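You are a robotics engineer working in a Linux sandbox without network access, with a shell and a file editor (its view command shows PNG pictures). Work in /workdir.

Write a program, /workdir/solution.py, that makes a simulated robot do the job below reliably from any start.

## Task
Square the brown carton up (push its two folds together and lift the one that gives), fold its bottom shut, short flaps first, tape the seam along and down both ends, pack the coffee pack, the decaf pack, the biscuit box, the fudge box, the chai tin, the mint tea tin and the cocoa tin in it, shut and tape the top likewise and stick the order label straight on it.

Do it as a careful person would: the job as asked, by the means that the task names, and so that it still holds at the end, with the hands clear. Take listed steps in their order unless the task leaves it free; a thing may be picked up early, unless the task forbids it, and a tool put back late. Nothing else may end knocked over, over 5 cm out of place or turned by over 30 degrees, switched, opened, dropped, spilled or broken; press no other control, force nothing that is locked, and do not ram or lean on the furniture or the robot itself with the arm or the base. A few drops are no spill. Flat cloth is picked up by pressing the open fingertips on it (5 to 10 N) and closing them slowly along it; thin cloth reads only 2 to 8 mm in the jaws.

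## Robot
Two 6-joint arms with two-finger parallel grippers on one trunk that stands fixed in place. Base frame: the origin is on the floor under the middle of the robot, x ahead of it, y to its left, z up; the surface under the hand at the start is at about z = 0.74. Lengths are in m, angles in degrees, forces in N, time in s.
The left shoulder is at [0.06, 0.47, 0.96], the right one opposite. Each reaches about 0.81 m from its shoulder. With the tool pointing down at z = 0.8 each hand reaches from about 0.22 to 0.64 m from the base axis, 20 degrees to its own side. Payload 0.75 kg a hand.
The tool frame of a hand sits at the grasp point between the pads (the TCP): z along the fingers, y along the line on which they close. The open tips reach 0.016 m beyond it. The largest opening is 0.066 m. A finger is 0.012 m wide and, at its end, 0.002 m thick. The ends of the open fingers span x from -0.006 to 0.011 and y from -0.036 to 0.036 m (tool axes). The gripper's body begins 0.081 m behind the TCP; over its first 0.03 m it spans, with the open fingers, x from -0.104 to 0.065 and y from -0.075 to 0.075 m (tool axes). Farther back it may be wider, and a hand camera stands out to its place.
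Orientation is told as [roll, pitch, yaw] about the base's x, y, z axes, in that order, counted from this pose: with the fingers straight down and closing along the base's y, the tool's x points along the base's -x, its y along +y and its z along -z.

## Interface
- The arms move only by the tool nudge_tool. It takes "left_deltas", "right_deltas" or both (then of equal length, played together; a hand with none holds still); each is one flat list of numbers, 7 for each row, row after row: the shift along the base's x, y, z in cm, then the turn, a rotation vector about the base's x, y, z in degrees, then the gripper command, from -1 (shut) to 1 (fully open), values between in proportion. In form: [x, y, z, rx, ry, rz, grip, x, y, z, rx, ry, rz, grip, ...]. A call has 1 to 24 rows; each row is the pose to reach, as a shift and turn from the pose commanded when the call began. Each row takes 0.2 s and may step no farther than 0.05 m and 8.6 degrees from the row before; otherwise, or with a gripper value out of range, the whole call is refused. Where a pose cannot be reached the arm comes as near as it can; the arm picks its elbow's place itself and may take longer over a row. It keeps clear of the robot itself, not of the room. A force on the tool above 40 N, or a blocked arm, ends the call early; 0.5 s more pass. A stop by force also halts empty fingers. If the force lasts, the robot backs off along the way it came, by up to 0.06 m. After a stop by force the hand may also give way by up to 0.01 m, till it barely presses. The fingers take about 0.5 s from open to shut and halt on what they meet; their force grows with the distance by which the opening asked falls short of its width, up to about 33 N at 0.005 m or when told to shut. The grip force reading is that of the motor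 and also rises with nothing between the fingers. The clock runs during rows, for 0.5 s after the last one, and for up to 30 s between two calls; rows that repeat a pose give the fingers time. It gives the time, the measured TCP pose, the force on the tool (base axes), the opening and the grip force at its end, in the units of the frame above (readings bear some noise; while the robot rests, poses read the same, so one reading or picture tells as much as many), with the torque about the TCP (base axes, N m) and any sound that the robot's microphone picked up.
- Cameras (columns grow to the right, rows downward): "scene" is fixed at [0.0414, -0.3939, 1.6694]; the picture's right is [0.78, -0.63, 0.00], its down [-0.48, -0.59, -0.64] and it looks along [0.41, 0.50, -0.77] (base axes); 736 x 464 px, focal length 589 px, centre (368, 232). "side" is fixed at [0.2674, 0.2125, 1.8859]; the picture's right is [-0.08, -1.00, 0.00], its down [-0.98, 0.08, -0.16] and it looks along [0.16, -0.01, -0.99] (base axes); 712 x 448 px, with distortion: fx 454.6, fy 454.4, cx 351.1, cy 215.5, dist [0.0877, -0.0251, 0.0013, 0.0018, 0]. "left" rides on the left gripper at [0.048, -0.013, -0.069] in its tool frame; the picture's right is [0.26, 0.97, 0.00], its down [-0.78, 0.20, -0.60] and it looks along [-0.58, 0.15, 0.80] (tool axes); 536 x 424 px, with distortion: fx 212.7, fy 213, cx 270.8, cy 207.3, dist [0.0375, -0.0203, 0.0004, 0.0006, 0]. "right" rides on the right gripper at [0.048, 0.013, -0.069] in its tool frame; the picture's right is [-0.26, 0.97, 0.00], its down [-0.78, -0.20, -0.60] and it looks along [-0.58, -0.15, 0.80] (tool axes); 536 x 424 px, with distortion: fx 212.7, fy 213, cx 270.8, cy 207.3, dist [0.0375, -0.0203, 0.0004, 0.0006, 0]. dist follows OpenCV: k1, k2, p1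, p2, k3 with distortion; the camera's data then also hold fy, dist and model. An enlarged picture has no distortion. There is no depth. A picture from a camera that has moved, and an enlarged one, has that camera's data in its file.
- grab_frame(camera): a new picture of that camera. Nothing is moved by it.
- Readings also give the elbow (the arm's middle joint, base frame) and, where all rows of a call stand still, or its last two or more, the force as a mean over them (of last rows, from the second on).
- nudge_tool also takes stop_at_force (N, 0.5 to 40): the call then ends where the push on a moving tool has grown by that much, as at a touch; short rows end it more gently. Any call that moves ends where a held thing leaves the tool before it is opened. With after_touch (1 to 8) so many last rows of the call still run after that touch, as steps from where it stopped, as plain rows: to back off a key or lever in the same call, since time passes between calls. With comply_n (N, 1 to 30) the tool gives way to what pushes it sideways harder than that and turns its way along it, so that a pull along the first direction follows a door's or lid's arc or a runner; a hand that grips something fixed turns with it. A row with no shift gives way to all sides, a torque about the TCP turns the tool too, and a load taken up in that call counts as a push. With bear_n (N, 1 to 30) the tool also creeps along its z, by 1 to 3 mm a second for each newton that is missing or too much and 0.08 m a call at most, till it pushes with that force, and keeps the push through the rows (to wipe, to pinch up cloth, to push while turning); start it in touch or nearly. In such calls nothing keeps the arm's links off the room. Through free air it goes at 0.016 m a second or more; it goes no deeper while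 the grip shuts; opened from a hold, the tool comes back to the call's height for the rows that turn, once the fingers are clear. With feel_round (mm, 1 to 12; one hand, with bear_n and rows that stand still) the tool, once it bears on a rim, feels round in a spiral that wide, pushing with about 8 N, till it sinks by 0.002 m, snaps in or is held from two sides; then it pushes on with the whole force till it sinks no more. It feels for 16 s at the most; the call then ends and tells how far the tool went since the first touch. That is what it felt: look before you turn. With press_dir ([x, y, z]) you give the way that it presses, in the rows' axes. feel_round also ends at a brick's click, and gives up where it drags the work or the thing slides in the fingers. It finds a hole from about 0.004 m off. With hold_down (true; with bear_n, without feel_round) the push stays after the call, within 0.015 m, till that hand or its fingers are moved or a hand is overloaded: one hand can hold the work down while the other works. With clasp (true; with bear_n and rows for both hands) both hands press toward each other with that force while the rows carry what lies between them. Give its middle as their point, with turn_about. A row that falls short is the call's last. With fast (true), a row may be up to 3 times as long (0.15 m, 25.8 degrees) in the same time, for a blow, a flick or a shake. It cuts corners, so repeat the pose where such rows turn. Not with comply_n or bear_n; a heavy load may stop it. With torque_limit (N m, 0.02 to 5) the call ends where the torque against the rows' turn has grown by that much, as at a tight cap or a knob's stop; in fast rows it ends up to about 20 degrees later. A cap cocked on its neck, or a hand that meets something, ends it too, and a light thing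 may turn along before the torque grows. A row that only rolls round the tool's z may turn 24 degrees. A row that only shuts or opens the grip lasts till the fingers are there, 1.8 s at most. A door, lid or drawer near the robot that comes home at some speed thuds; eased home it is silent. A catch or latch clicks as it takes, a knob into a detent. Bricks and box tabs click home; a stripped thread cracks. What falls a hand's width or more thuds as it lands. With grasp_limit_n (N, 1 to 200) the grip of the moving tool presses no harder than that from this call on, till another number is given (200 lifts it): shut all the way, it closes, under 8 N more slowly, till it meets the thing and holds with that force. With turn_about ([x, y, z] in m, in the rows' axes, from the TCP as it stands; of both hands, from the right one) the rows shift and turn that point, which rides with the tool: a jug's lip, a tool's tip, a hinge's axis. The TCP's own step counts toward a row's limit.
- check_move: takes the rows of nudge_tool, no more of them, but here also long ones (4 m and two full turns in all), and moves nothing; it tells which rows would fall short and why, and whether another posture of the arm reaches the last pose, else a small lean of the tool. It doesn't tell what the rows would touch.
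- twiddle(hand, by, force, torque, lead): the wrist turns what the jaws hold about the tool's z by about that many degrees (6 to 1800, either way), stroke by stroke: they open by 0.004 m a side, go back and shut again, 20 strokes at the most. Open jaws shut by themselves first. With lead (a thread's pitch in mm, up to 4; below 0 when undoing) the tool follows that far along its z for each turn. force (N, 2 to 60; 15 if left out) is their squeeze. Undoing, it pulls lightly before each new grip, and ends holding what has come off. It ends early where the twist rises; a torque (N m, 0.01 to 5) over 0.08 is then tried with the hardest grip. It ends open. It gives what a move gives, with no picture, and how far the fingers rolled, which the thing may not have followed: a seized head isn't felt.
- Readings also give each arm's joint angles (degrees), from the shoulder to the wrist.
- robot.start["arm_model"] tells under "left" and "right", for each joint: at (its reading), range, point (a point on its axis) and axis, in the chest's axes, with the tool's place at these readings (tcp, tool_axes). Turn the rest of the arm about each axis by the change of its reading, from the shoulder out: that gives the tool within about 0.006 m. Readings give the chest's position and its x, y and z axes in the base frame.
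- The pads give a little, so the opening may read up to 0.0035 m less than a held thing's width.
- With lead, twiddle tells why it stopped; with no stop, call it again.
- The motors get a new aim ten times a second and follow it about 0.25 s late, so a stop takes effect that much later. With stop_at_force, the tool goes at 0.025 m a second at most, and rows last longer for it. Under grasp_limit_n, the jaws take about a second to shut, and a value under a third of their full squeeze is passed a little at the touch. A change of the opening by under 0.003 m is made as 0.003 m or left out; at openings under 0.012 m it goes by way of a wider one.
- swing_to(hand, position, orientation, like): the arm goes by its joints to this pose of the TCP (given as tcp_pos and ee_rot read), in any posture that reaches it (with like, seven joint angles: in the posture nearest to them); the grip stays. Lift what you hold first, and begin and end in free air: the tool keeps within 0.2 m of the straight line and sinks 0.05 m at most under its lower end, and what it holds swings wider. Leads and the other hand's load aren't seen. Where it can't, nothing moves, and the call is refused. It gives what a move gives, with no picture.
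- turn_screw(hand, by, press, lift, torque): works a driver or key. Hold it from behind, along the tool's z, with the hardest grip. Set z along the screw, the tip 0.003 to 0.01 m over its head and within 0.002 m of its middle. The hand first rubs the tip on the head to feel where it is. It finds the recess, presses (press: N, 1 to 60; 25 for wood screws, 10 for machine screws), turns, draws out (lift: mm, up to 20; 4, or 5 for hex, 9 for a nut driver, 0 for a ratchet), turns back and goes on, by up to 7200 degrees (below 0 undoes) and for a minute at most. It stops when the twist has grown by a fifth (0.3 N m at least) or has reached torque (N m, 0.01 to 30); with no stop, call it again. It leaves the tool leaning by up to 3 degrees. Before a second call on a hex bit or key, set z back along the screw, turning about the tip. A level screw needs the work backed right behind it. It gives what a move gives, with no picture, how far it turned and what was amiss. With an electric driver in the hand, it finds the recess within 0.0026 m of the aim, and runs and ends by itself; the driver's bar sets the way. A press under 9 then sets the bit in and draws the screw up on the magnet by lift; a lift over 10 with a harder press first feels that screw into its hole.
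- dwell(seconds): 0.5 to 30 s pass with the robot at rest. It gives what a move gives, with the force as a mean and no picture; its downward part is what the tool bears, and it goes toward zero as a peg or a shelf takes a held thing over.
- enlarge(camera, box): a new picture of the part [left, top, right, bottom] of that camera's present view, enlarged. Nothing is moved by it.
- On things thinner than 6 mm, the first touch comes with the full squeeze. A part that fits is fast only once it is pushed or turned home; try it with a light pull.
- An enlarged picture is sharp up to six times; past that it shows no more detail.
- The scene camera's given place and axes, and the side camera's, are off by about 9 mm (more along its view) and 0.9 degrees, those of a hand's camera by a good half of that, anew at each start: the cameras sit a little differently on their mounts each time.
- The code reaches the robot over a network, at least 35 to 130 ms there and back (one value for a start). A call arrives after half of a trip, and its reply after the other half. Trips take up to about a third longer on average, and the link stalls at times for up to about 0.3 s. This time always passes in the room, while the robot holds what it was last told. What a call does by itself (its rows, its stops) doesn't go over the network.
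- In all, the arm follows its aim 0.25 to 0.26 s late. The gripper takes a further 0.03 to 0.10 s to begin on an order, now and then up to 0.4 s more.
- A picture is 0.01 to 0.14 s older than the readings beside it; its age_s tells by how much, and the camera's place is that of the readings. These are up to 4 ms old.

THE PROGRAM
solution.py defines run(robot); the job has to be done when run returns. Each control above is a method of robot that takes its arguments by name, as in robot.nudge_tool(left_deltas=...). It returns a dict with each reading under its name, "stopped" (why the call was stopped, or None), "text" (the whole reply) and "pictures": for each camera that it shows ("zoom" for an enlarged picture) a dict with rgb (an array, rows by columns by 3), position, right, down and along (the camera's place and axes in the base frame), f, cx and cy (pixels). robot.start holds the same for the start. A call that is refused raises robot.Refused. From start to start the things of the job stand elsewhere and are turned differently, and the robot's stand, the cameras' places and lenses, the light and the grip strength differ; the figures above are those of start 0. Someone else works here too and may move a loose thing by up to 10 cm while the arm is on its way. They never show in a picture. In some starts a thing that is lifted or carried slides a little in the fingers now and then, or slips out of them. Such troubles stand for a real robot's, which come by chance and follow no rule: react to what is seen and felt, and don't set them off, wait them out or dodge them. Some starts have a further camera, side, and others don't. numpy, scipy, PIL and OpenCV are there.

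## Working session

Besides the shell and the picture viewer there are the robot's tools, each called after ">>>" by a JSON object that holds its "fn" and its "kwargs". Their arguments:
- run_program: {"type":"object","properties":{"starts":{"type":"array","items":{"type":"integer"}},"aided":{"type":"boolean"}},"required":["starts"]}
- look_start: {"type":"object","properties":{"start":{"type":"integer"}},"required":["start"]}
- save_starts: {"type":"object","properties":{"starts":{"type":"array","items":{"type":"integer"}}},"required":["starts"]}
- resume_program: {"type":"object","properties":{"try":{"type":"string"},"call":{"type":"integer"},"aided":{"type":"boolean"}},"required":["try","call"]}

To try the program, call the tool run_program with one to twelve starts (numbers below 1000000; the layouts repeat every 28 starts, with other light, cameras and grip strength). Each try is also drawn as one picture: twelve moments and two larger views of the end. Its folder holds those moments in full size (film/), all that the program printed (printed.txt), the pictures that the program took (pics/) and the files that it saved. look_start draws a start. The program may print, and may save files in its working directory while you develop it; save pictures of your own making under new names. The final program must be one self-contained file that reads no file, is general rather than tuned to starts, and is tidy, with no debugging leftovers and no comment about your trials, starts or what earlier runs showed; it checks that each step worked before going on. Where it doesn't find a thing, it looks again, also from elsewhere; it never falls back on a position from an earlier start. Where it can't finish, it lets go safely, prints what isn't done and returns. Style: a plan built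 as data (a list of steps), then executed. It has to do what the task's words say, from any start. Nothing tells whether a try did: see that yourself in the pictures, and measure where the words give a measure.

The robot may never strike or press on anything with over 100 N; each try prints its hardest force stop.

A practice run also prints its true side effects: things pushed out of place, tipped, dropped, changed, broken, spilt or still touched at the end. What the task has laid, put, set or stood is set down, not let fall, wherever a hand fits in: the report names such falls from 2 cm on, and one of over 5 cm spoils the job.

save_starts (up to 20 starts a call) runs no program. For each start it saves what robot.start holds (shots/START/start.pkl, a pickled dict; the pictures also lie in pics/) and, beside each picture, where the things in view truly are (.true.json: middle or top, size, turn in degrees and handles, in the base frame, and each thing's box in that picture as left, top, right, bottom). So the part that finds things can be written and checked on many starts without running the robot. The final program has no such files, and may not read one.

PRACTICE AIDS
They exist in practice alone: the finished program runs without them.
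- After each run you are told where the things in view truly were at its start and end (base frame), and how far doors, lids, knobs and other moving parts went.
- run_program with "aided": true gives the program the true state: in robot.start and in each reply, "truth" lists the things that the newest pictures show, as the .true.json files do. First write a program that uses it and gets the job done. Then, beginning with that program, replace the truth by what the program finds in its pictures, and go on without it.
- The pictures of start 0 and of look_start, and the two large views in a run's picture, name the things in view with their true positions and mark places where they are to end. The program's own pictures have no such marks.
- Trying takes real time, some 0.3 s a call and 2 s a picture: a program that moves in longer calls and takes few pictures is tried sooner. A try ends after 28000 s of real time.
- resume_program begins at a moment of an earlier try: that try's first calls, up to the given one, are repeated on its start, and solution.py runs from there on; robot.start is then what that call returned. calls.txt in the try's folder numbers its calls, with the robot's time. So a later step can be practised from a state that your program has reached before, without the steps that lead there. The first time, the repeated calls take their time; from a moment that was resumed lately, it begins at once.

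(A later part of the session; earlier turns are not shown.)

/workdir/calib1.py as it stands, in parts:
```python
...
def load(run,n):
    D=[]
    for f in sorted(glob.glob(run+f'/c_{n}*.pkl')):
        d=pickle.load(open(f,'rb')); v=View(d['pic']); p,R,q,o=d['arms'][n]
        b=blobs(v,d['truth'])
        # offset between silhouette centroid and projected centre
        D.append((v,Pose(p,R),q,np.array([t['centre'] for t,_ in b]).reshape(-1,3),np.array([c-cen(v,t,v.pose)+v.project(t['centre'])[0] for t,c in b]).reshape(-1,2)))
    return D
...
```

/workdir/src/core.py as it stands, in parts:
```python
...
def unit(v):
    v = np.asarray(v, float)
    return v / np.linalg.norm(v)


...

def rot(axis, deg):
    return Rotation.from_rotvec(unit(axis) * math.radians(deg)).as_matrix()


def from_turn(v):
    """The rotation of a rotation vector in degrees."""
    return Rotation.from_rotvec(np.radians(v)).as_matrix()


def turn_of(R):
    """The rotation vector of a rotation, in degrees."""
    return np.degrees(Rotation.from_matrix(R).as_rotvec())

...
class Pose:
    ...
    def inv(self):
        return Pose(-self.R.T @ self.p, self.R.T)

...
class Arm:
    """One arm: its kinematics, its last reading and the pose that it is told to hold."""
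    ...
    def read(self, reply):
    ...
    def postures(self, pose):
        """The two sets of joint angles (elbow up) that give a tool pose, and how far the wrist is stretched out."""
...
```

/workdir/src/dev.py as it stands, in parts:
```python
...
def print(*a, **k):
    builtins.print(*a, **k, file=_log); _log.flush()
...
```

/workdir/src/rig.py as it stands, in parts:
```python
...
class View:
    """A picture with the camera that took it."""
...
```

```bash
cd /workdir && cat src/rig.py src/dev.py src/exp.py tools.py build.sh show.sh mont.py
```

```text
# ---------------------------------------------------------------- cameras


class View:
    """A picture with the camera that took it."""

    def __init__(self, data):
        self.rgb = np.ascontiguousarray(data["rgb"])
        R = np.column_stack([data["right"], data["down"], data["along"]])
        self.pose = Pose(data["position"], Rotation.from_matrix(R).as_matrix())
        self.K = np.array([[data["f"], 0, data["cx"]], [0, data.get("fy", data["f"]), data["cy"]], [0, 0, 1.0]])
        self.dist = np.array(data.get("dist", np.zeros(5)), float)

    def project(self, points, pose=None):
        c = (pose or self.pose).inv() @ np.atleast_2d(points)
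        depth = np.maximum(c[:, 2], 1e-3)
        x, y = c[:, 0] / depth, c[:, 1] / depth
        k1, k2, p1, p2, k3 = self.dist
        r2 = np.minimum(x * x + y * y, 3.0)
        g = 1 + r2 * (k1 + r2 * (k2 + r2 * k3))
        u = x * g + 2 * p1 * x * y + p2 * (r2 + 2 * x * x)
        v = y * g + 2 * p2 * x * y + p1 * (r2 + 2 * y * y)
        return np.column_stack([u * self.K[0, 0] + self.K[0, 2], v * self.K[1, 1] + self.K[1, 2]])

    def rays(self, pixels):
        px = np.asarray(pixels, float).reshape(-1, 1, 2)
        n = cv2.undistortPoints(px, self.K, self.dist).reshape(-1, 2)
        d = np.column_stack([n, np.ones(len(n))]) @ self.pose.R.T
        return d / np.linalg.norm(d, axis=1, keepdims=True)

    def on_level(self, pixels, z):
        d = self.rays(pixels)
        return self.pose.p + d * ((z - self.pose.p[2]) / d[:, 2])[:, None]


# ---------------------------------------------------------------- moving

ROW_TIME, MOST_ROWS = 0.2, 24


class Rig:
    """Moves the two arms along paths of absolute poses."""

    def __init__(self, robot):
        self.robot = robot
        self.left, self.right = Arm("left", robot.start), Arm("right", robot.start)
        self.arms = [self.left, self.right]
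        self.reply = robot.start

    def take(self, reply):
        self.reply = reply
        for arm in self.arms:
            arm.read(reply)
        stopped = reply.get("stopped") or ("out of reach" if "out of reach" in reply["text"] else None)
        if stopped:
            for arm in self.arms:
                arm.aim, arm.sent, arm.sense = arm.pose, arm.told, np.zeros(6)
        return stopped

    def play(self, rows, touching=(), **options):
        """Plays {arm: [(pose, grip), ...]}; gives the reason if it was stopped."""
        count = max(len(r) for r in rows.values())
        calls = -(-count // MOST_ROWS)
        size = -(-count // calls)
        for first in range(0, count, size):
            args = dict(options)
            for arm, own in rows.items():
                own = (own + [own[-1]] * count)[first:min(first + size, count)]
                numbers, q = [], arm.posture(arm.aim if arm in touching else arm.pose, arm.joints)
                for pose, grip in own:
                    order, q = arm.order(pose, q)
                    numbers += [*(100 * (order.p - arm.sent.p)), *turn_of(order.R @ arm.sent.R.T), grip]
                args[arm.name + "_deltas"] = [float(v) for v in numbers]
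                arm.aim, arm.sent, arm.grip = pose, order, grip
            stopped = self.take(self.robot.nudge_tool(**args))
            if stopped:
                return stopped
        for arm in rows:
            if arm not in touching:
                arm.learn_sag()
        return None

    def follow(self, paths, speed=0.2, spin=40.0, grips=None, hold=0, **options):
        """Moves arms in step through {arm: [pose, ...]}, at so many m/s and degrees/s at most."""
        rows = {arm: [] for arm in paths}
        legs = max(len(p) for p in paths.values())
        way = {arm: [arm.aim] + list(p) + [p[-1]] * (legs - len(p)) for arm, p in paths.items()}
        lengths = [max(max(w[k].gap(w[k + 1])[0] / (speed * ROW_TIME), w[k].gap(w[k + 1])[1] / (spin * ROW_TIME))
                       for w in way.values()) for k in range(legs)]
        for k, length in enumerate(lengths):
            n = max(1, math.ceil(length - 1e-6))
            for arm, w in way.items():
                grip = (grips or {}).get(arm, arm.grip)
                rows[arm] += [(w[k].toward(w[k + 1], (i + 1) / n), grip) for i in range(n)]
        for r in rows.values():
            r += [r[-1]] * hold
        return self.play(rows, **options)

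    def move(self, arm, *poses, grip=None, **options):
        return self.follow({arm: poses}, grips={} if grip is None else {arm: grip}, **options)

    def push(self, arm, *poses, speed=0.05, **options):
        """A move in touch with something."""
        return self.move(arm, *poses, speed=speed, touching=[arm], **options)

    def settle(self, *arms, within=0.0015):
        """Trims free arms onto their aims."""
        for _ in range(3):
            off = [arm for arm in arms if norm(arm.aim.p - arm.pose.p) > within]
            if not off or self.follow({arm: [arm.aim] for arm in off}):
                break

    def joint_way(self, arm, pose, q=None):
        """Poses along the straight way, in joint angles, to a pose."""
        first = arm.posture(arm.aim, arm.joints)
        if q is None:
            q = arm.postures(pose @ arm.mount.inv())[0][0] - arm.offsets
        n = max(1, math.ceil(np.abs(q - first).max() / 6))
        return [arm.chain(first + (q - first) * k / n + arm.offsets)[2] @ arm.mount for k in range(1, n)] + [pose]

    def swing(self, goals, **options):
        """Takes arms by their joints to {arm: pose}."""
        return self.follow({arm: self.joint_way(arm, pose) for arm, pose in goals.items()}, **options)

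    def look(self, camera):
        self.shot = self.robot.grab_frame(camera=camera)
        return View(self.shot["pictures"][camera])
import time, json, pickle
from PIL import Image
np.set_printoptions(precision=4, suppress=True, linewidth=200)
def ints(v): return '(' + ','.join(str(int(round(x))) for x in v) + ')'
def st(rig, tag='', who='lr'):
    s = '%s t=%.1f' % (tag, rig.reply.get('time', -1))
    for a in rig.arms:
        if a.name[0] in who: s += ' | %s s%s p%s e%s r%.1f F%s o%.1f' % (a.name[0], ints(1000*a.sag[:3]), ints(1000*a.pose.p), ints(1000*(a.pose.p - a.aim.p)), a.pose.gap(a.aim)[1], ints(a.force), 1000*a.opening)
    print(s)
def truth(rig):
    return {t['name']: t for t in (rig.shot.get('truth') or [])}
def snap(rig, cam, name, box=None):
    r = rig.robot.enlarge(camera=cam, box=[int(b) for b in box]) if box is not None else rig.robot.grab_frame(camera=cam)
    rig.shot = r
    p = r['pictures']['zoom' if box is not None else cam]
    Image.fromarray(p['rgb']).save(name + '.png')
    pickle.dump(dict(pic=p, truth=r.get('truth'), arms={a.name: (a.pose.p, a.pose.R, a.joints, a.opening) for a in rig.arms}), open(name + '.pkl', 'wb'))
    return View(p)
def zoom(rig, cam, name, at, size):
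    v = View(rig.robot.start['pictures'][cam]) if cam in rig.robot.start.get('pictures', {}) else getattr(rig, '_v' + cam, None)
    if v is None:
        v = rig.look(cam); setattr(rig, '_v' + cam, v)
    c = v.project(at)[0]; h = size / 2 * v.K[0, 0] / norm(v.pose.p - at)
    H, W = v.rgb.shape[:2]
    return snap(rig, cam, name, [max(0, c[0] - h * 1.5), max(0, c[1] - h), min(W, c[0] + h * 1.5), min(H, c[1] + h)])
import builtins
_log = open('log.txt', 'w')
def print(*a, **k):
    builtins.print(*a, **k, file=_log); _log.flush()
def cal4(rig):
    rig.left.offsets=vec(-1.2,0.1,-0.2,2.6,1.3,-3.0); rig.right.offsets=vec(1.1,0.2,-0.2,-2.6,-0.8,4.6)
    for a in rig.arms: a.read(rig.reply); a.aim=a.pose
def parts(rig, cam=None):
    if cam: rig.look(cam)
    T=truth(rig); c=T.get('brown carton')
    f=lambda t:'%s y%d t%d'%(ints(1000*np.array(t['centre'])),t['yaw'],t['tilt'])
    print('    box', f(c) if c else None, ' '.join(sorted('%s=%d'%(k.replace('brown carton ','').replace(' bottom flap','B').replace(' top flap','T').replace(' wall','W'),round(t['now'])) for k,t in T.items() if 'now' in t)), *['gun '+f(t) for k,t in T.items() if 'gun' in k])
_take = Rig.take
def _take2(self, reply):
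    extra = [l for l in reply['text'].split('\n') if not l.startswith(('time:', 'left_', 'right_', 'chest')) and 'joints allow' not in l and 'stops so far' not in l]
    if extra: print('  >> t=%.1f' % reply.get('time', -1), ' / '.join(extra)[:200])
    return _take(self, reply)
Rig.take = _take2
def ang(rig, cam='right'):
    if cam: rig.look(cam)
    T=truth(rig); c=T.get('brown carton')
    print('    box', c and (c['centre'], c['yaw'], c['tilt']), ' '.join(sorted('%s=%.1f'%(k.replace('brown carton ','').replace(' bottom flap','B').replace(' top flap','T').replace(' wall','W'),t['now']) for k,t in T.items() if 'now' in t)))
def hz(rig, cam, name, at, half):
    v=rig.look(cam); c=v.project(at)[0]
    return snap(rig,cam,name,[max(0,c[0]-half*1.25),max(0,c[1]-half),min(536,c[0]+half*1.25),min(424,c[1]+half)])
def tip(p, d, closing):
    d = unit(d); return Pose(np.array(p) - 0.016 * d, tool_axes(d, closing))
def lean(tilt, toward):
    """finger direction: tilted from straight down toward a heading"""
    return heading(toward)*math.sin(math.radians(tilt))-Z*math.cos(math.radians(tilt))
def finger(p, d, closing, off):
    R=tool_axes(d, closing); return Pose(np.array(p)-R@vec(0,off,0.016),R)
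def frame(rig):
    t=truth(rig)['brown carton']; return Pose(vec(t['centre'][0],t['centre'][1],0.74),rot(Z,t['yaw']+90))
SURVEY = [((0.36, 0.39, 0.91, -40, -5, 90), (0.51, -0.01, 0.95, 35, -30, 75)),
          ((0.46, 0.13, 1.11, -50, -30, 90), (0.47, -0.44, 0.92, 35, 5, 90)),
          ((0.40, 0.12, 0.94, 15, -30, 60), (0.30, -0.41, 0.94, 25, -20, 90)),
          ((0.43, 0.22, 0.90, -50, 20, 0), (0.49, -0.41, 0.91, 45, -10, 0)),
          ((0.44, 0.16, 0.90, 0, -10, -90), (0.45, -0.25, 1.00, 45, -25, -90)),
          ((0.30, 0.24, 0.92, -20, -30, -90), (0.33, -0.36, 1.03, 0, -15, 0)),
          ((0.36, 0.32, 0.90, -40, -20, -15), (0.45, -0.03, 0.92, 40, 5, 30)),
          ((0.36, 0.35, 1.03, 0, -10, 0), (0.35, -0.02, 0.99, 5, -25, 30))]
def attitude(x, y, z, rx, ry, rz):
    return Pose(vec(x, y, z), rot(X, rx) @ rot(Y, ry) @ rot(Z, rz) @ DOWN)
def run(robot):
    rig = Rig(robot); L, R = rig.arms; D=[]
    for k,pair in enumerate(SURVEY):
        rig.swing({a:attitude(*p) for a,p in zip(rig.arms,pair)},hold=1,speed=0.24,spin=42)
        for cam in ('left','right')+(('scene',) if k in (1,5) else ()):
            r=robot.grab_frame(camera=cam); D.append((cam,r))
    pickle.dump((robot.start,D),open('survey.pkl','wb'))
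    print(rig.reply['time'])
import sys,pickle,json,glob,os
sys.path.insert(0,'/workdir/src')
_src=''.join(open(f'/workdir/src/{n}.py').read()+'\n' for n in ('core','rig'))
exec(_src)
from PIL import Image
np.set_printoptions(precision=4, suppress=True, linewidth=200)
def load_pic(path):
    d=json.load(open(path+'.json')); d['rgb']=np.asarray(Image.open(path+'.png').convert('RGB')); return View(d)
def ortho(view,frame,xr,yr,res):
    xs=np.arange(xr[0],xr[1],res); ys=np.arange(yr[1],yr[0],-res)
    G=np.stack(np.meshgrid(xs,ys),-1).reshape(-1,2)
    px=view.project(frame@np.column_stack([G,np.zeros(len(G))])).reshape(len(ys),len(xs),2).astype('float32')
    return cv2.remap(view.rgb,px[...,0]-0.5,px[...,1]-0.5,cv2.INTER_CUBIC)
def last(k=-1): return sorted(glob.glob('/workdir/runs/*'),key=lambda s:int(os.path.basename(s).split('_')[0]))[k]
def corners(t):
    s=np.array(t['size'])/2
    C=np.array([[a,b,c] for a in(-1,1) for b in(-1,1) for c in(-1,1)])*s
    return Pose(t['centre'],rot(Z,t['yaw']))@C
def fit_boxes(v,things,quiet=True):
    H,W=v.rgb.shape[:2]
    ts=[t for t in things if 'box' in t and 'size' in t and 'carton' not in t['name'] and 'gun' not in t['name'] and t.get('tilt',0)==0]
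    def res(x):
        P=Pose(v.pose.p+x[:3],from_turn(x[3:]*100)@v.pose.R); r=[]
        for t in ts:
            px=v.project(corners(t),P); b=np.r_[px.min(0),px.max(0)]
            m=(np.array(t['box'])>1)&(np.array(t['box'])<np.array([W,H,W,H])-2)
            r.append((b-t['box'])*m)
        return np.r_[np.concatenate(r),x[:3]*20]
    s=least_squares(res,np.zeros(6),loss='soft_l1',f_scale=1.0)
    s=least_squares(res,s.x,loss='cauchy',f_scale=1.0)
    return s.x[:3],s.x[3:]*100,s.fun[:-3].reshape(-1,4)
#!/bin/bash
# build.sh file... : concatenates src files into solution.py
cd /workdir; for f in "$@"; do cat src/$f.py; echo; echo; done > solution.py; python3 -m py_compile solution.py
#!/bin/bash
# show.sh glob cols scale : log of the last run and a montage
cd /workdir; R=$(ls -d runs/* | sort -t/ -k2 -n | tail -1); echo $R; cat $R/log.txt | cut -c1-330 | tail -${4:-60}; [ -n "$1" ] && python3 mont.py v/a.png ${2:-3} ${3:-0.7} 1.3 $(cd $R; for f in $1.png; do echo $R/$f; done)
import sys
from PIL import Image, ImageDraw
def mont(files,out,cols=2,scale=1.0,gain=1.0,labels=True):
    import numpy as np, os
    ims=[Image.open(f).convert('RGB') for f in files]
    if gain!=1.0: ims=[Image.fromarray((255*(np.asarray(i)/255.)**(1/gain)).astype('uint8')) for i in ims]
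    if scale!=1: ims=[i.resize((int(i.width*scale),int(i.height*scale)),Image.LANCZOS) for i in ims]
    w=max(i.width for i in ims);h=max(i.height for i in ims)
    rows=(len(ims)+cols-1)//cols
    W=Image.new('RGB',(cols*w,rows*h))
    for k,(i,f) in enumerate(zip(ims,files)):
        if labels: ImageDraw.Draw(i).text((3,3),os.path.basename(f),fill=(255,255,0))
        W.paste(i,((k%cols)*w,(k//cols)*h))
    W.save(out)
if __name__=='__main__':
    a=sys.argv
    mont(a[5:],a[1],int(a[2]),float(a[3]),float(a[4]))
```

View /workdir/start0/pics/000_scene.png

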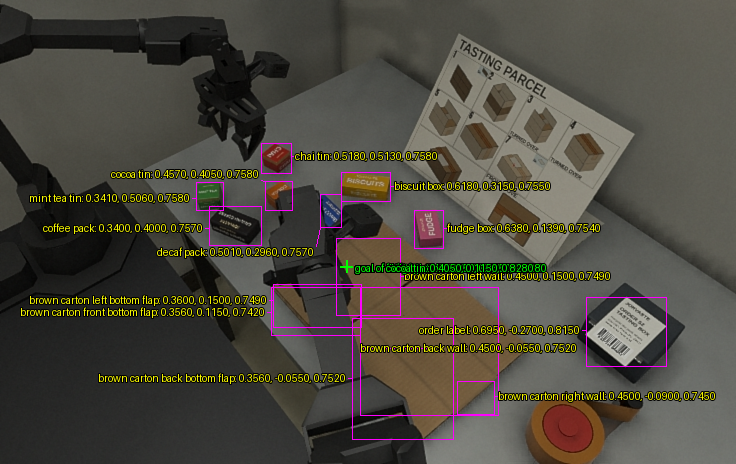

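```bash
cd /workdir && python3 -c "
import pickle
s,D=pickle.load(open('runs/024_start4/survey.pkl','rb'))
print(s.keys())
for t in s['truth']: print(t)
print(D[0][1]['pictures']['left'].keys())
"; ls runs/024_start4 runs/024_start4/pics | head -40; cat runs/024_start4/calls.txt | head -8 | cut -c1-200
```

```text
dict_keys(['stopped', 'text', 'time', 'left_tcp_pos', 'left_ee_rot', 'left_force', 'left_ft_torque', 'left_opening', 'left_grasp_force', 'left_joint angles', 'left_elbow', 'right_tcp_pos', 'right_ee_rot', 'right_force', 'right_ft_torque', 'right_opening', 'right_grasp_force', 'right_joint angles', 'right_elbow', 'chest position', 'chest axes', 'truth', 'pictures', 'arm_model'])
{'name': 'brown carton', 'centre': [0.4, -0.085, 0.742], 'size': [0.24, 0.101, 0.004], 'yaw': -90.0, 'tilt': 0, 'foot_top_z': [0.74, 0.743]}
{'name': 'coffee pack', 'centre': [0.304, 0.172, 0.757], 'size': [0.095, 0.048, 0.034], 'yaw': -114.0, 'tilt': 0, 'foot_top_z': [0.74, 0.774]}
{'name': 'brown carton inside', 'top': [0.355, -0.085, 0.828], 'size': [0.228, 0.158], 'yaw': -90.0}
{'name': 'decaf pack', 'centre': [0.42, 0.333, 0.757], 'size': [0.095, 0.048, 0.034], 'yaw': 74.0, 'tilt': 0, 'foot_top_z': [0.74, 0.774]}
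{'name': 'biscuit box', 'centre': [0.461, 0.151, 0.755], 'size': [0.1, 0.045, 0.03], 'yaw': 24.0, 'tilt': 0, 'foot_top_z': [0.74, 0.77]}
{'name': 'fudge box', 'centre': [0.603, -0.041, 0.754], 'size': [0.075, 0.045, 0.028], 'yaw': -148.0, 'tilt': 0, 'foot_top_z': [0.74, 0.768]}
{'name': 'chai tin', 'centre': [0.575, 0.096, 0.758], 'size': [0.048, 0.048, 0.036], 'yaw': 164.0, 'tilt': 0, 'foot_top_z': [0.74, 0.776]}
{'name': 'mint tea tin', 'centre': [0.5, 0.245, 0.758], 'size': [0.048, 0.048, 0.036], 'yaw': 106.0, 'tilt': 0, 'foot_top_z': [0.74, 0.776]}
{'name': 'cocoa tin', 'centre': [0.618, 0.211, 0.758], 'size': [0.048, 0.048, 0.036], 'yaw': 14.0, 'tilt': 0, 'foot_top_z': [0.74, 0.776]}
{'name': 'order label', 'centre': [0.645, -0.47, 0.815], 'size': [0.076, 0.114, 0.0], 'yaw': -90.0, 'tilt': 0, 'foot_top_z': [0.814, 0.816]}
{'name': 'brown carton left bottom flap', 'centre': [0.31, -0.05, 0.749], 'handles': [[0.275, -0.077, 0.75]], 'moves': 'turns', 'axis': [0.0, -1.0, 0.03], 'pivot': [0.353, -0.05, 0.749], 'now': 0.0, 'shut_open': [90.0, 0.0]}
{'name': 'brown carton front bottom flap', 'centre': [0.306, -0.085, 0.742], 'handles': [[0.271, -0.046, 0.742]], 'moves': 'turns', 'axis': [0.0, 1.0, 0.0], 'pivot': [0.349, -0.085, 0.742], 'now': 0.0, 'shut_open': [90.0, 0.0]}
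{'name': 'brown carton left wall', 'centre': [0.4, -0.05, 0.749], 'moves': 'turns', 'axis': [-1.0, 0.0, 0.0], 'pivot': [0.4, -0.135, 0.75], 'now': 2.0, 'shut_open': [90.0, 0.0]}
{'name': 'brown carton back bottom flap', 'centre': [0.306, -0.255, 0.752], 'handles': [[0.272, -0.294, 0.752]], 'moves': 'turns', 'axis': [0.0, -1.0, 0.0], 'pivot': [0.349, -0.255, 0.752], 'now': 0.0, 'shut_open': [90.0, 0.0]}
{'name': 'brown carton back wall', 'centre': [0.4, -0.255, 0.752], 'moves': 'turns', 'axis': [-1.0, 0.0, 0.0], 'pivot': [0.4, -0.375, 0.75], 'now': 178.0, 'shut_open': [90.0, 0.0]}
{'name': 'brown carton left top flap', 'centre': [0.49, -0.05, 0.749], 'handles': [[0.525, -0.05, 0.749]], 'moves': 'turns', 'axis': [0.0, 1.0, -0.03], 'pivot': [0.447, -0.05, 0.749], 'now': 0.0, 'shut_open': [90.0, 0.0]}
dict_keys(['position', 'right', 'down', 'along', 'f', 'cx', 'cy', 'fy', 'dist', 'model', 'age_s', 'rgb'])
runs/024_start4:
calls.txt
film
film.png
log.txt
pics
printed.txt
solution.py
survey.pkl

runs/024_start4/pics:
000_left.json
000_left.png
000_right.json
000_right.png
000_scene.json
000_scene.png
000_side.json
000_side.png
003_left.json
003_left.png
004_right.json
004_right.png
006_left.json
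006_left.png
007_right.json
007_right.png
008_scene.json
008_scene.png
010_left.json
010_left.png
011_right.json
011_right.png
015_left.json
015_left.png
016_right.json
016_right.png
020_left.json
020_left.png
021_right.json
1 5.0 s nudge_tool
2 5.2 s grab_frame
3 5.3 s grab_frame
4 9.4 s nudge_tool
5 9.5 s grab_frame
6 9.7 s grab_frame
7 9.8 s grab_frame
8 12.9 s nudge_tool
```

```bash
cd /workdir && python3 mont.py v/a.png 4 0.75 1.2 $(ls runs/024_start4/pics/*_left.png | tail -8) $(ls runs/024_start4/pics/*_right.png | tail -8) && cat calib1.py | head -70
```

```text
from tools import *
HUE={'biscuit box':(41,5,.62),'cocoa tin':(23,6,.62),'fudge box':(340,8,.35),'chai tin':(4,7,.5),'mint tea tin':(112,20,.3),'decaf pack':(223,12,.45)}
def blobs(v,truth):
    hsv=cv2.cvtColor(v.rgb.astype('float32')/255,cv2.COLOR_RGB2HSV); out=[]
    for t in truth:
        if t['name'] in HUE:
            h,dh,s=HUE[t['name']]
            m=((abs(wrap(hsv[...,0]-h))<dh)&(hsv[...,1]>s)&(hsv[...,2]>0.15)).astype('uint8')
            m=cv2.morphologyEx(m,cv2.MORPH_CLOSE,np.ones((5,5)))
            n,lab,stt,cen=cv2.connectedComponentsWithStats(m)
            px=v.project(corners(t)); hull=cv2.convexHull(px.astype('float32')); A=cv2.contourArea(hull); c=px.mean(0)
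            for k in range(1,n):
                if norm(cen[k]-c)<45 and stt[k,4]>0.3*A:
                    H=cv2.convexHull(np.argwhere(lab==k)[:,::-1].astype('float32')); M=cv2.moments(H)
                    if 0.7*A<M['m00']<1.3*A and stt[k,0]>0 and stt[k,1]>0 and stt[k,0]+stt[k,2]<536 and stt[k,1]+stt[k,3]<424: out.append((t,np.array([M['m10'],M['m01']])/M['m00']+0.5))
    return out
def cen(v,t,P):
    M=cv2.moments(cv2.convexHull(v.project(corners(t),P).astype('float32')*16)); return np.array([M['m10'],M['m01']])/M['m00']/16
def load(run,n):
    D=[]
    for f in sorted(glob.glob(run+f'/c_{n}*.pkl')):
        d=pickle.load(open(f,'rb')); v=View(d['pic']); p,R,q,o=d['arms'][n]
        b=blobs(v,d['truth'])
        # offset between silhouette centroid and projected centre
        D.append((v,Pose(p,R),q,np.array([t['centre'] for t,_ in b]).reshape(-1,3),np.array([c-cen(v,t,v.pose)+v.project(t['centre'])[0] for t,c in b]).reshape(-1,2)))
    return D
def axes(arm,q):
    s=-arm.side; base=rot(Z,s*q[0]); e,w,P=arm.chain(q); fore=base@rot(Y,q[1]+q[2]); F2=fore@rot(Z,s*q[3])
    return [s*Z,base@Y,base@Y,s*fore@Z,F2@Y,s*P.R[:,2]],[arm.shoulder,arm.shoulder,e,w,w,w],e,w,P
def grav(arm,q):
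    A,O,e,w,P=axes(arm,q)
    ms=[(0.9,(arm.shoulder+e)/2+0.3*(e-arm.shoulder),1),(0.7,(e+w)/2,2),(0.8,P@vec(-0.012,0,-0.11),5)]
    return np.array([sum(np.dot(A[j],np.cross(c-O[j],-9.8*m*Z)) for m,c,k in ms if k>=j) for j in range(6)])
if __name__=='__main__':
  for run in ('runs/005_start4','runs/005_start3'):
    s=pickle.load(open('shots/4/start.pkl','rb'))
    for n in ('left','right'):
        arm=Arm(n,s); D=[d for d in load(run,n) if len(d[3])]
        G=[grav(arm,d[2]) for d in D]
        def res(x,mode):
            r=[]
            for (v,P,q,pts,px),g in zip(D,G):
                dq=x[:6].copy()
                if mode>=1: dq+=x[12:18]*g
                if mode>=2: dq+=x[18:24]*np.tanh(g/0.05)
                C=arm.chain(q+dq)[2]@arm.chain(q)[2].inv()@v.pose@Pose(x[6:9]/1000,from_turn(x[9:12]))
                r.append((v.project(pts,C)-px).ravel())
            return np.r_[np.concatenate(r),x*0.1]
        for mode in (0,1,2):
            so=least_squares(res,np.zeros(24),args=(mode,),loss='soft_l1',max_nfev=15)
            x=so.x; r=so.fun[:-24]
            print(run[-6:],n,mode,len(r),'med %.2f p90 %.2f'%(np.median(abs(r)),np.percentile(abs(r),90)),'off',np.round(x[:6],1),'cam',np.round(x[6:12],1),'flex',np.round(x[12:18],1) if mode else '','lash',np.round(x[18:],1) if mode>1 else '')
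```

View /workdir/v/a.png

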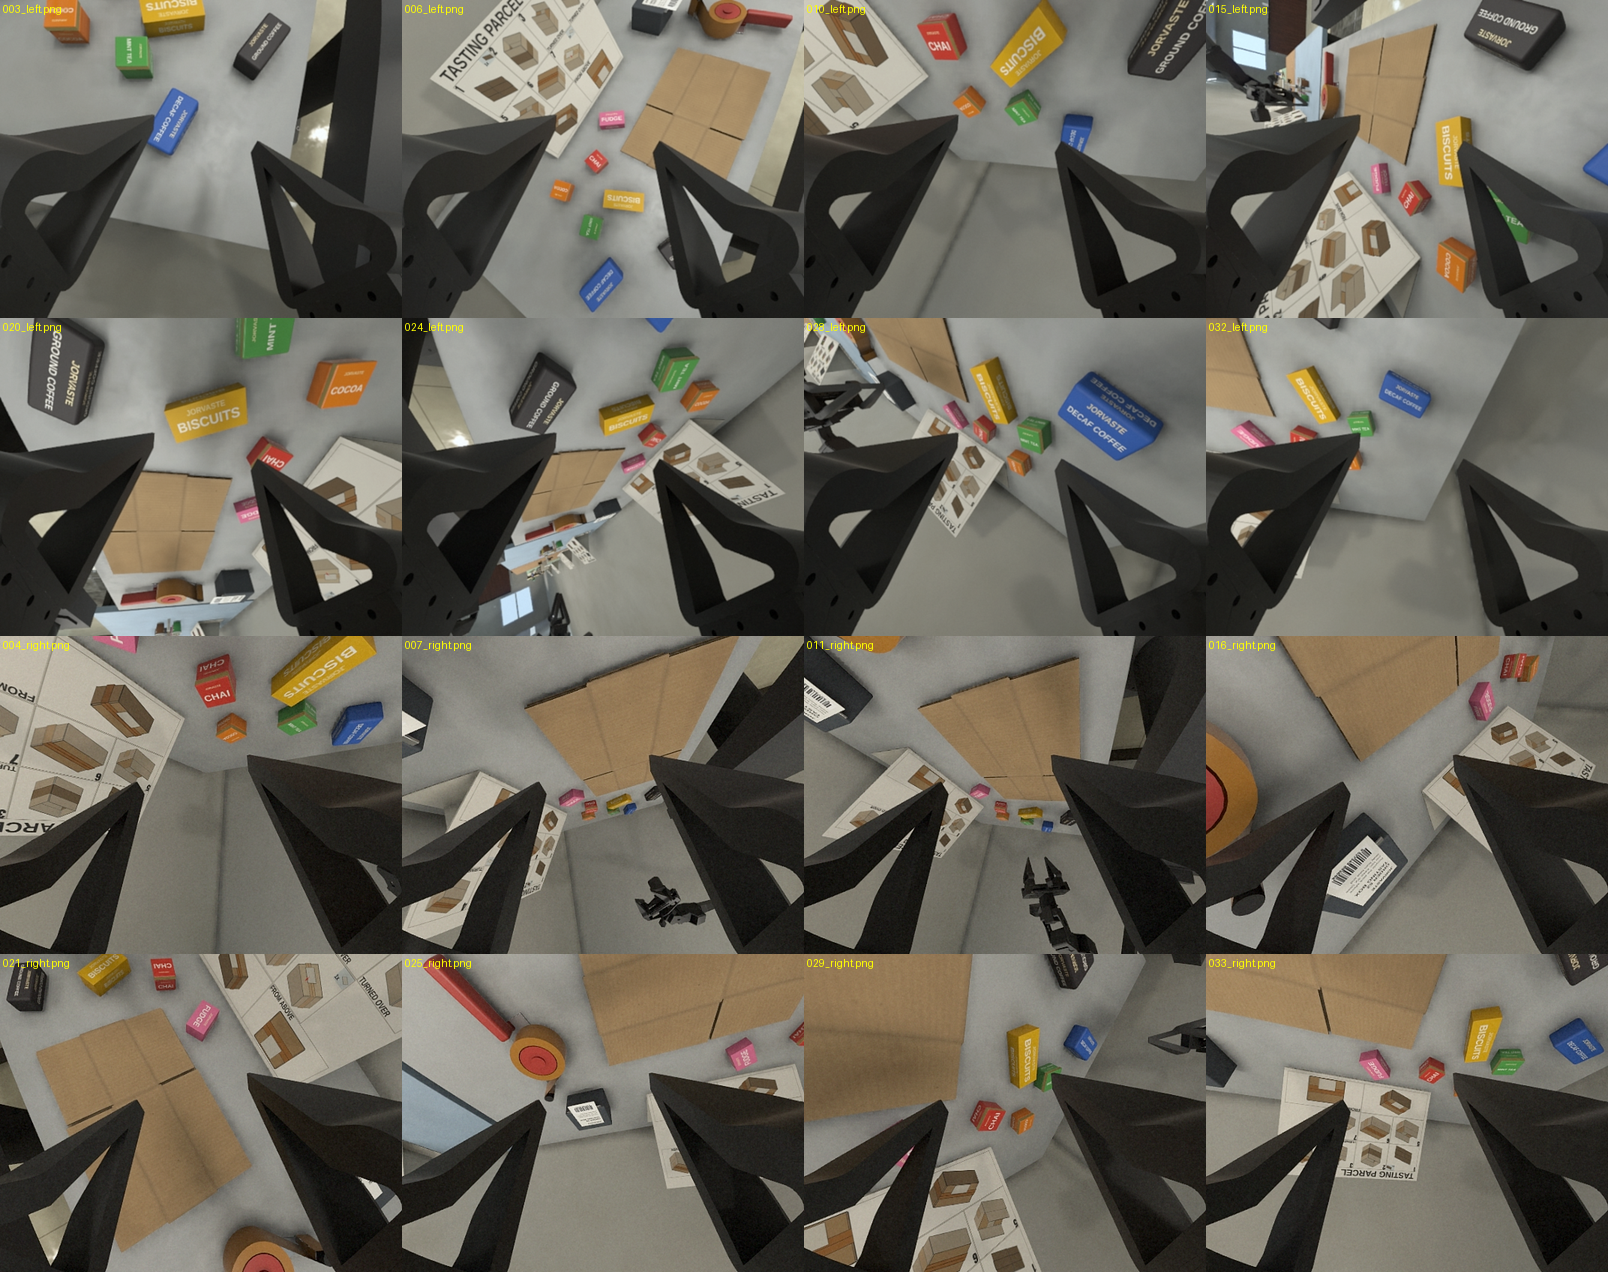

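```bash
cd /workdir && python3 - <<'E'
import re
s=open('src/core.py').read()
s=s.replace('''def rot(axis, deg):
    return Rotation.from_rotvec(unit(axis) * math.radians(deg)).as_matrix()


def from_turn(v):
    """The rotation of a rotation vector in degrees."""
    return Rotation.from_rotvec(np.radians(v)).as_matrix()
''','''def from_turn(v):
    """The rotation of a rotation vector in degrees."""
    return cv2.Rodrigues(np.radians(v))[0]


def rot(axis, deg):
    return from_turn(unit(axis) * deg)
''')
open('src/core.py','w').write(s)
E
cat > t6.py <<'E'
from tools import *
def load_survey(n):
    s,D=pickle.load(open(f'runs/024_start{n}/survey.pkl','rb'))
    arms={k:Arm(k,s) for k in('left','right')}
    lens={k:arms[k].told.inv()@View(s['pictures'][k]).pose for k in arms}
    out=[];T={}
    for cam,r in D:
        for t in r['truth']: T[t['name']]=t
        if cam=='scene': continue
        v=View(r['pictures'][cam]); a=arms[cam]; told=v.pose@lens[cam].inv()
        q=a.postures(told)[0][0]
        out.append((cam,r,told,q))
    return s,arms,lens,out,T
if __name__=='__main__':
    ims=[]
    for n in (1,4,5,6,8,10):
        s,arms,lens,out,T=load_survey(n)
        print(n,[np.round(lens[k].p*1000,1) for k in lens], s['chest position'], arms['left'].shoulder, [ (k,round(s['pictures'][k]['f'],1),s['pictures'][k]['rgb'].shape) for k in lens])
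        for cam in arms:
            st=np.array([cv2.GaussianBlur(r['pictures'][cam]['rgb'],(3,3),0).max(2) for c,r,_,_ in out if c==cam])
            ims.append(np.sort(st,0)[-2])
    ims=np.vstack([np.hstack(ims[i:i+4]) for i in (0,4,8)])
    Image.fromarray(ims).resize((1072,636)).save('v/a.png')
E
python3 t6.py
```

```text
1 [array([ 47.1, -11.5, -68.7]), array([ 48.2,  13.1, -68.1])] [0.0, -0.0, 0.9599] [0.06   0.47   0.9599] [('left', 212.7, (424, 536, 3)), ('right', 212.7, (424, 536, 3))]
4 [array([ 47. , -13.7, -68.7]), array([ 47.4,  12.7, -68. ])] [0.0, 0.0001, 0.9601] [0.06   0.4701 0.9601] [('left', 212.7, (424, 536, 3)), ('right', 212.7, (424, 536, 3))]
5 [array([ 47.4, -11.7, -68.8]), array([ 48.1,  13.3, -68.1])] [0.0, -0.0, 0.96] [0.06 0.47 0.96] [('left', 212.7, (424, 536, 3)), ('right', 212.7, (424, 536, 3))]
6 [array([ 48.7, -11.9, -68.9]), array([ 48.2,  12.3, -68.1])] [0.0, 0.0, 0.9601] [0.06   0.47   0.9601] [('left', 212.7, (424, 536, 3)), ('right', 212.7, (424, 536, 3))]
8 [array([ 46.8, -11.9, -68.6]), array([ 47.8,  13.5, -67.7])] [-0.0, 0.0, 0.9601] [0.06   0.47   0.9601] [('left', 212.7, (424, 536, 3)), ('right', 212.7, (424, 536, 3))]
10 [array([ 48.6, -11.9, -68.9]), array([ 48.5,  12.3, -67.6])] [0.0001, 0.0001, 0.96] [0.0601 0.4701 0.96  ] [('left', 212.7, (424, 536, 3)), ('right', 212.7, (424, 536, 3))]
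```

View /workdir/v/a.png

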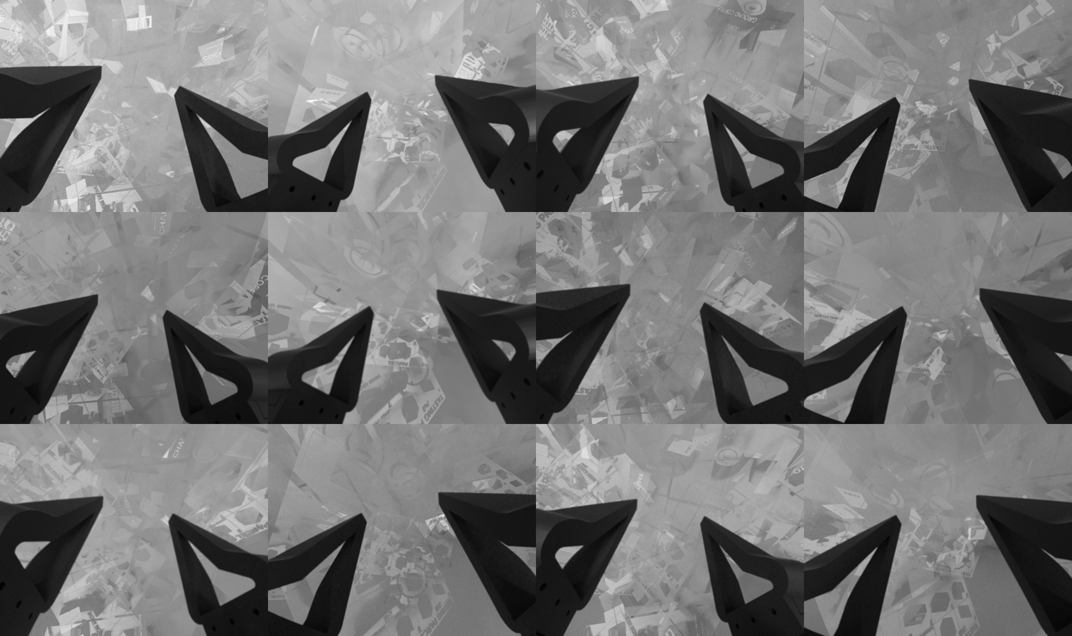

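```bash
cd /workdir && cat > t7.py <<'E'
from t6 import *
# colour statistics and gun truth
for n in (1,4,5,6,8,10):
    s,arms,lens,out,T=load_survey(n)
    print(n,[ (k,t['centre'],t.get('size'),t.get('yaw')) for k,t in T.items() if 'gun' in k or 'label' in k or 'feeder' in k or k=='brown carton'])
print([k for k in T])
print([t for k,t in T.items() if 'gun' in k])
E
python3 t7.py; python3 - <<'E'
import sys; sys.path.insert(0,'/workdir')
from PIL import Image
a=Image.open('/workdir/runs/024_start4/pics/025_right.png').crop((0,0,320,260)).resize((960,780),Image.BICUBIC)
b=Image.open('/workdir/runs/024_start4/pics/020_left.png').crop((0,0,536,260)).resize((1072,520),Image.BICUBIC)
W=Image.new('RGB',(2032,780));W.paste(a,(0,0));W.paste(b,(960,0));W.resize((1524,585)).save('/workdir/v/a.png')
E
```

```text
1 [('brown carton', [0.408, 0.033, 0.742], [0.24, 0.101, 0.004], -78.0), ('order label', [0.73, -0.256, 0.815], [0.076, 0.114, 0.0], -62.0), ('red tape gun', [0.464, -0.376, 0.769], [0.307, 0.125, 0.058], 10.0), ('label feeder', [0.753, -0.244, 0.777], [0.12, 0.118, 0.075], -62.0)]
4 [('brown carton', [0.4, -0.085, 0.742], [0.24, 0.101, 0.004], -90.0), ('order label', [0.645, -0.47, 0.815], [0.076, 0.114, 0.0], -90.0), ('red tape gun', [0.414, -0.526, 0.769], [0.307, 0.125, 0.058], 10.0), ('label feeder', [0.671, -0.47, 0.777], [0.12, 0.118, 0.075], -90.0)]
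5 [('brown carton', [0.404, 0.02, 0.742], [0.24, 0.101, 0.004], -68.0), ('order label', [0.686, -0.288, 0.815], [0.076, 0.114, 0.0], -70.0), ('red tape gun', [0.414, -0.376, 0.769], [0.307, 0.125, 0.058], 10.0), ('label feeder', [0.711, -0.279, 0.777], [0.12, 0.118, 0.075], -70.0)]
6 [('order label', [0.745, -0.42, 0.815], [0.076, 0.114, 0.0], -90.0), ('red tape gun', [0.514, -0.476, 0.769], [0.307, 0.125, 0.058], 10.0), ('label feeder', [0.771, -0.42, 0.777], [0.12, 0.118, 0.075], -90.0), ('brown carton', [0.5, -0.035, 0.742], [0.24, 0.101, 0.004], -90.0)]
8 [('brown carton', [0.364, 0.062, 0.742], [0.24, 0.101, 0.004], -87.0), ('order label', [0.641, -0.274, 0.815], [0.076, 0.114, 0.0], -75.0), ('red tape gun', [0.414, -0.376, 0.769], [0.307, 0.125, 0.058], 10.0), ('label feeder', [0.666, -0.267, 0.777], [0.12, 0.118, 0.075], -75.0)]
10 [('brown carton', [0.45, 0.115, 0.742], [0.24, 0.101, 0.004], -90.0), ('order label', [0.695, -0.27, 0.815], [0.076, 0.114, 0.0], -90.0), ('red tape gun', [0.464, -0.326, 0.769], [0.307, 0.125, 0.058], 10.0), ('label feeder', [0.721, -0.27, 0.777], [0.12, 0.118, 0.075], -90.0)]
['brown carton', 'coffee pack', 'brown carton inside', 'decaf pack', 'biscuit box', 'fudge box', 'chai tin', 'mint tea tin', 'cocoa tin', 'order label', 'brown carton back top flap', 'brown carton back wall', 'brown carton front top flap', 'brown carton back bottom flap', 'brown carton left top flap', 'brown carton left wall', 'red tape gun', 'label feeder', 'brown carton left bottom flap', 'brown carton front bottom flap', 'brown carton right wall', 'brown carton right bottom flap', 'brown carton right top flap']
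[{'name': 'red tape gun', 'centre': [0.464, -0.326, 0.769], 'size': [0.307, 0.125, 0.058], 'yaw': 10.0, 'tilt': 0, 'foot_top_z': [0.74, 0.798], 'handles': [[0.375, -0.359, 0.769]]}]
```

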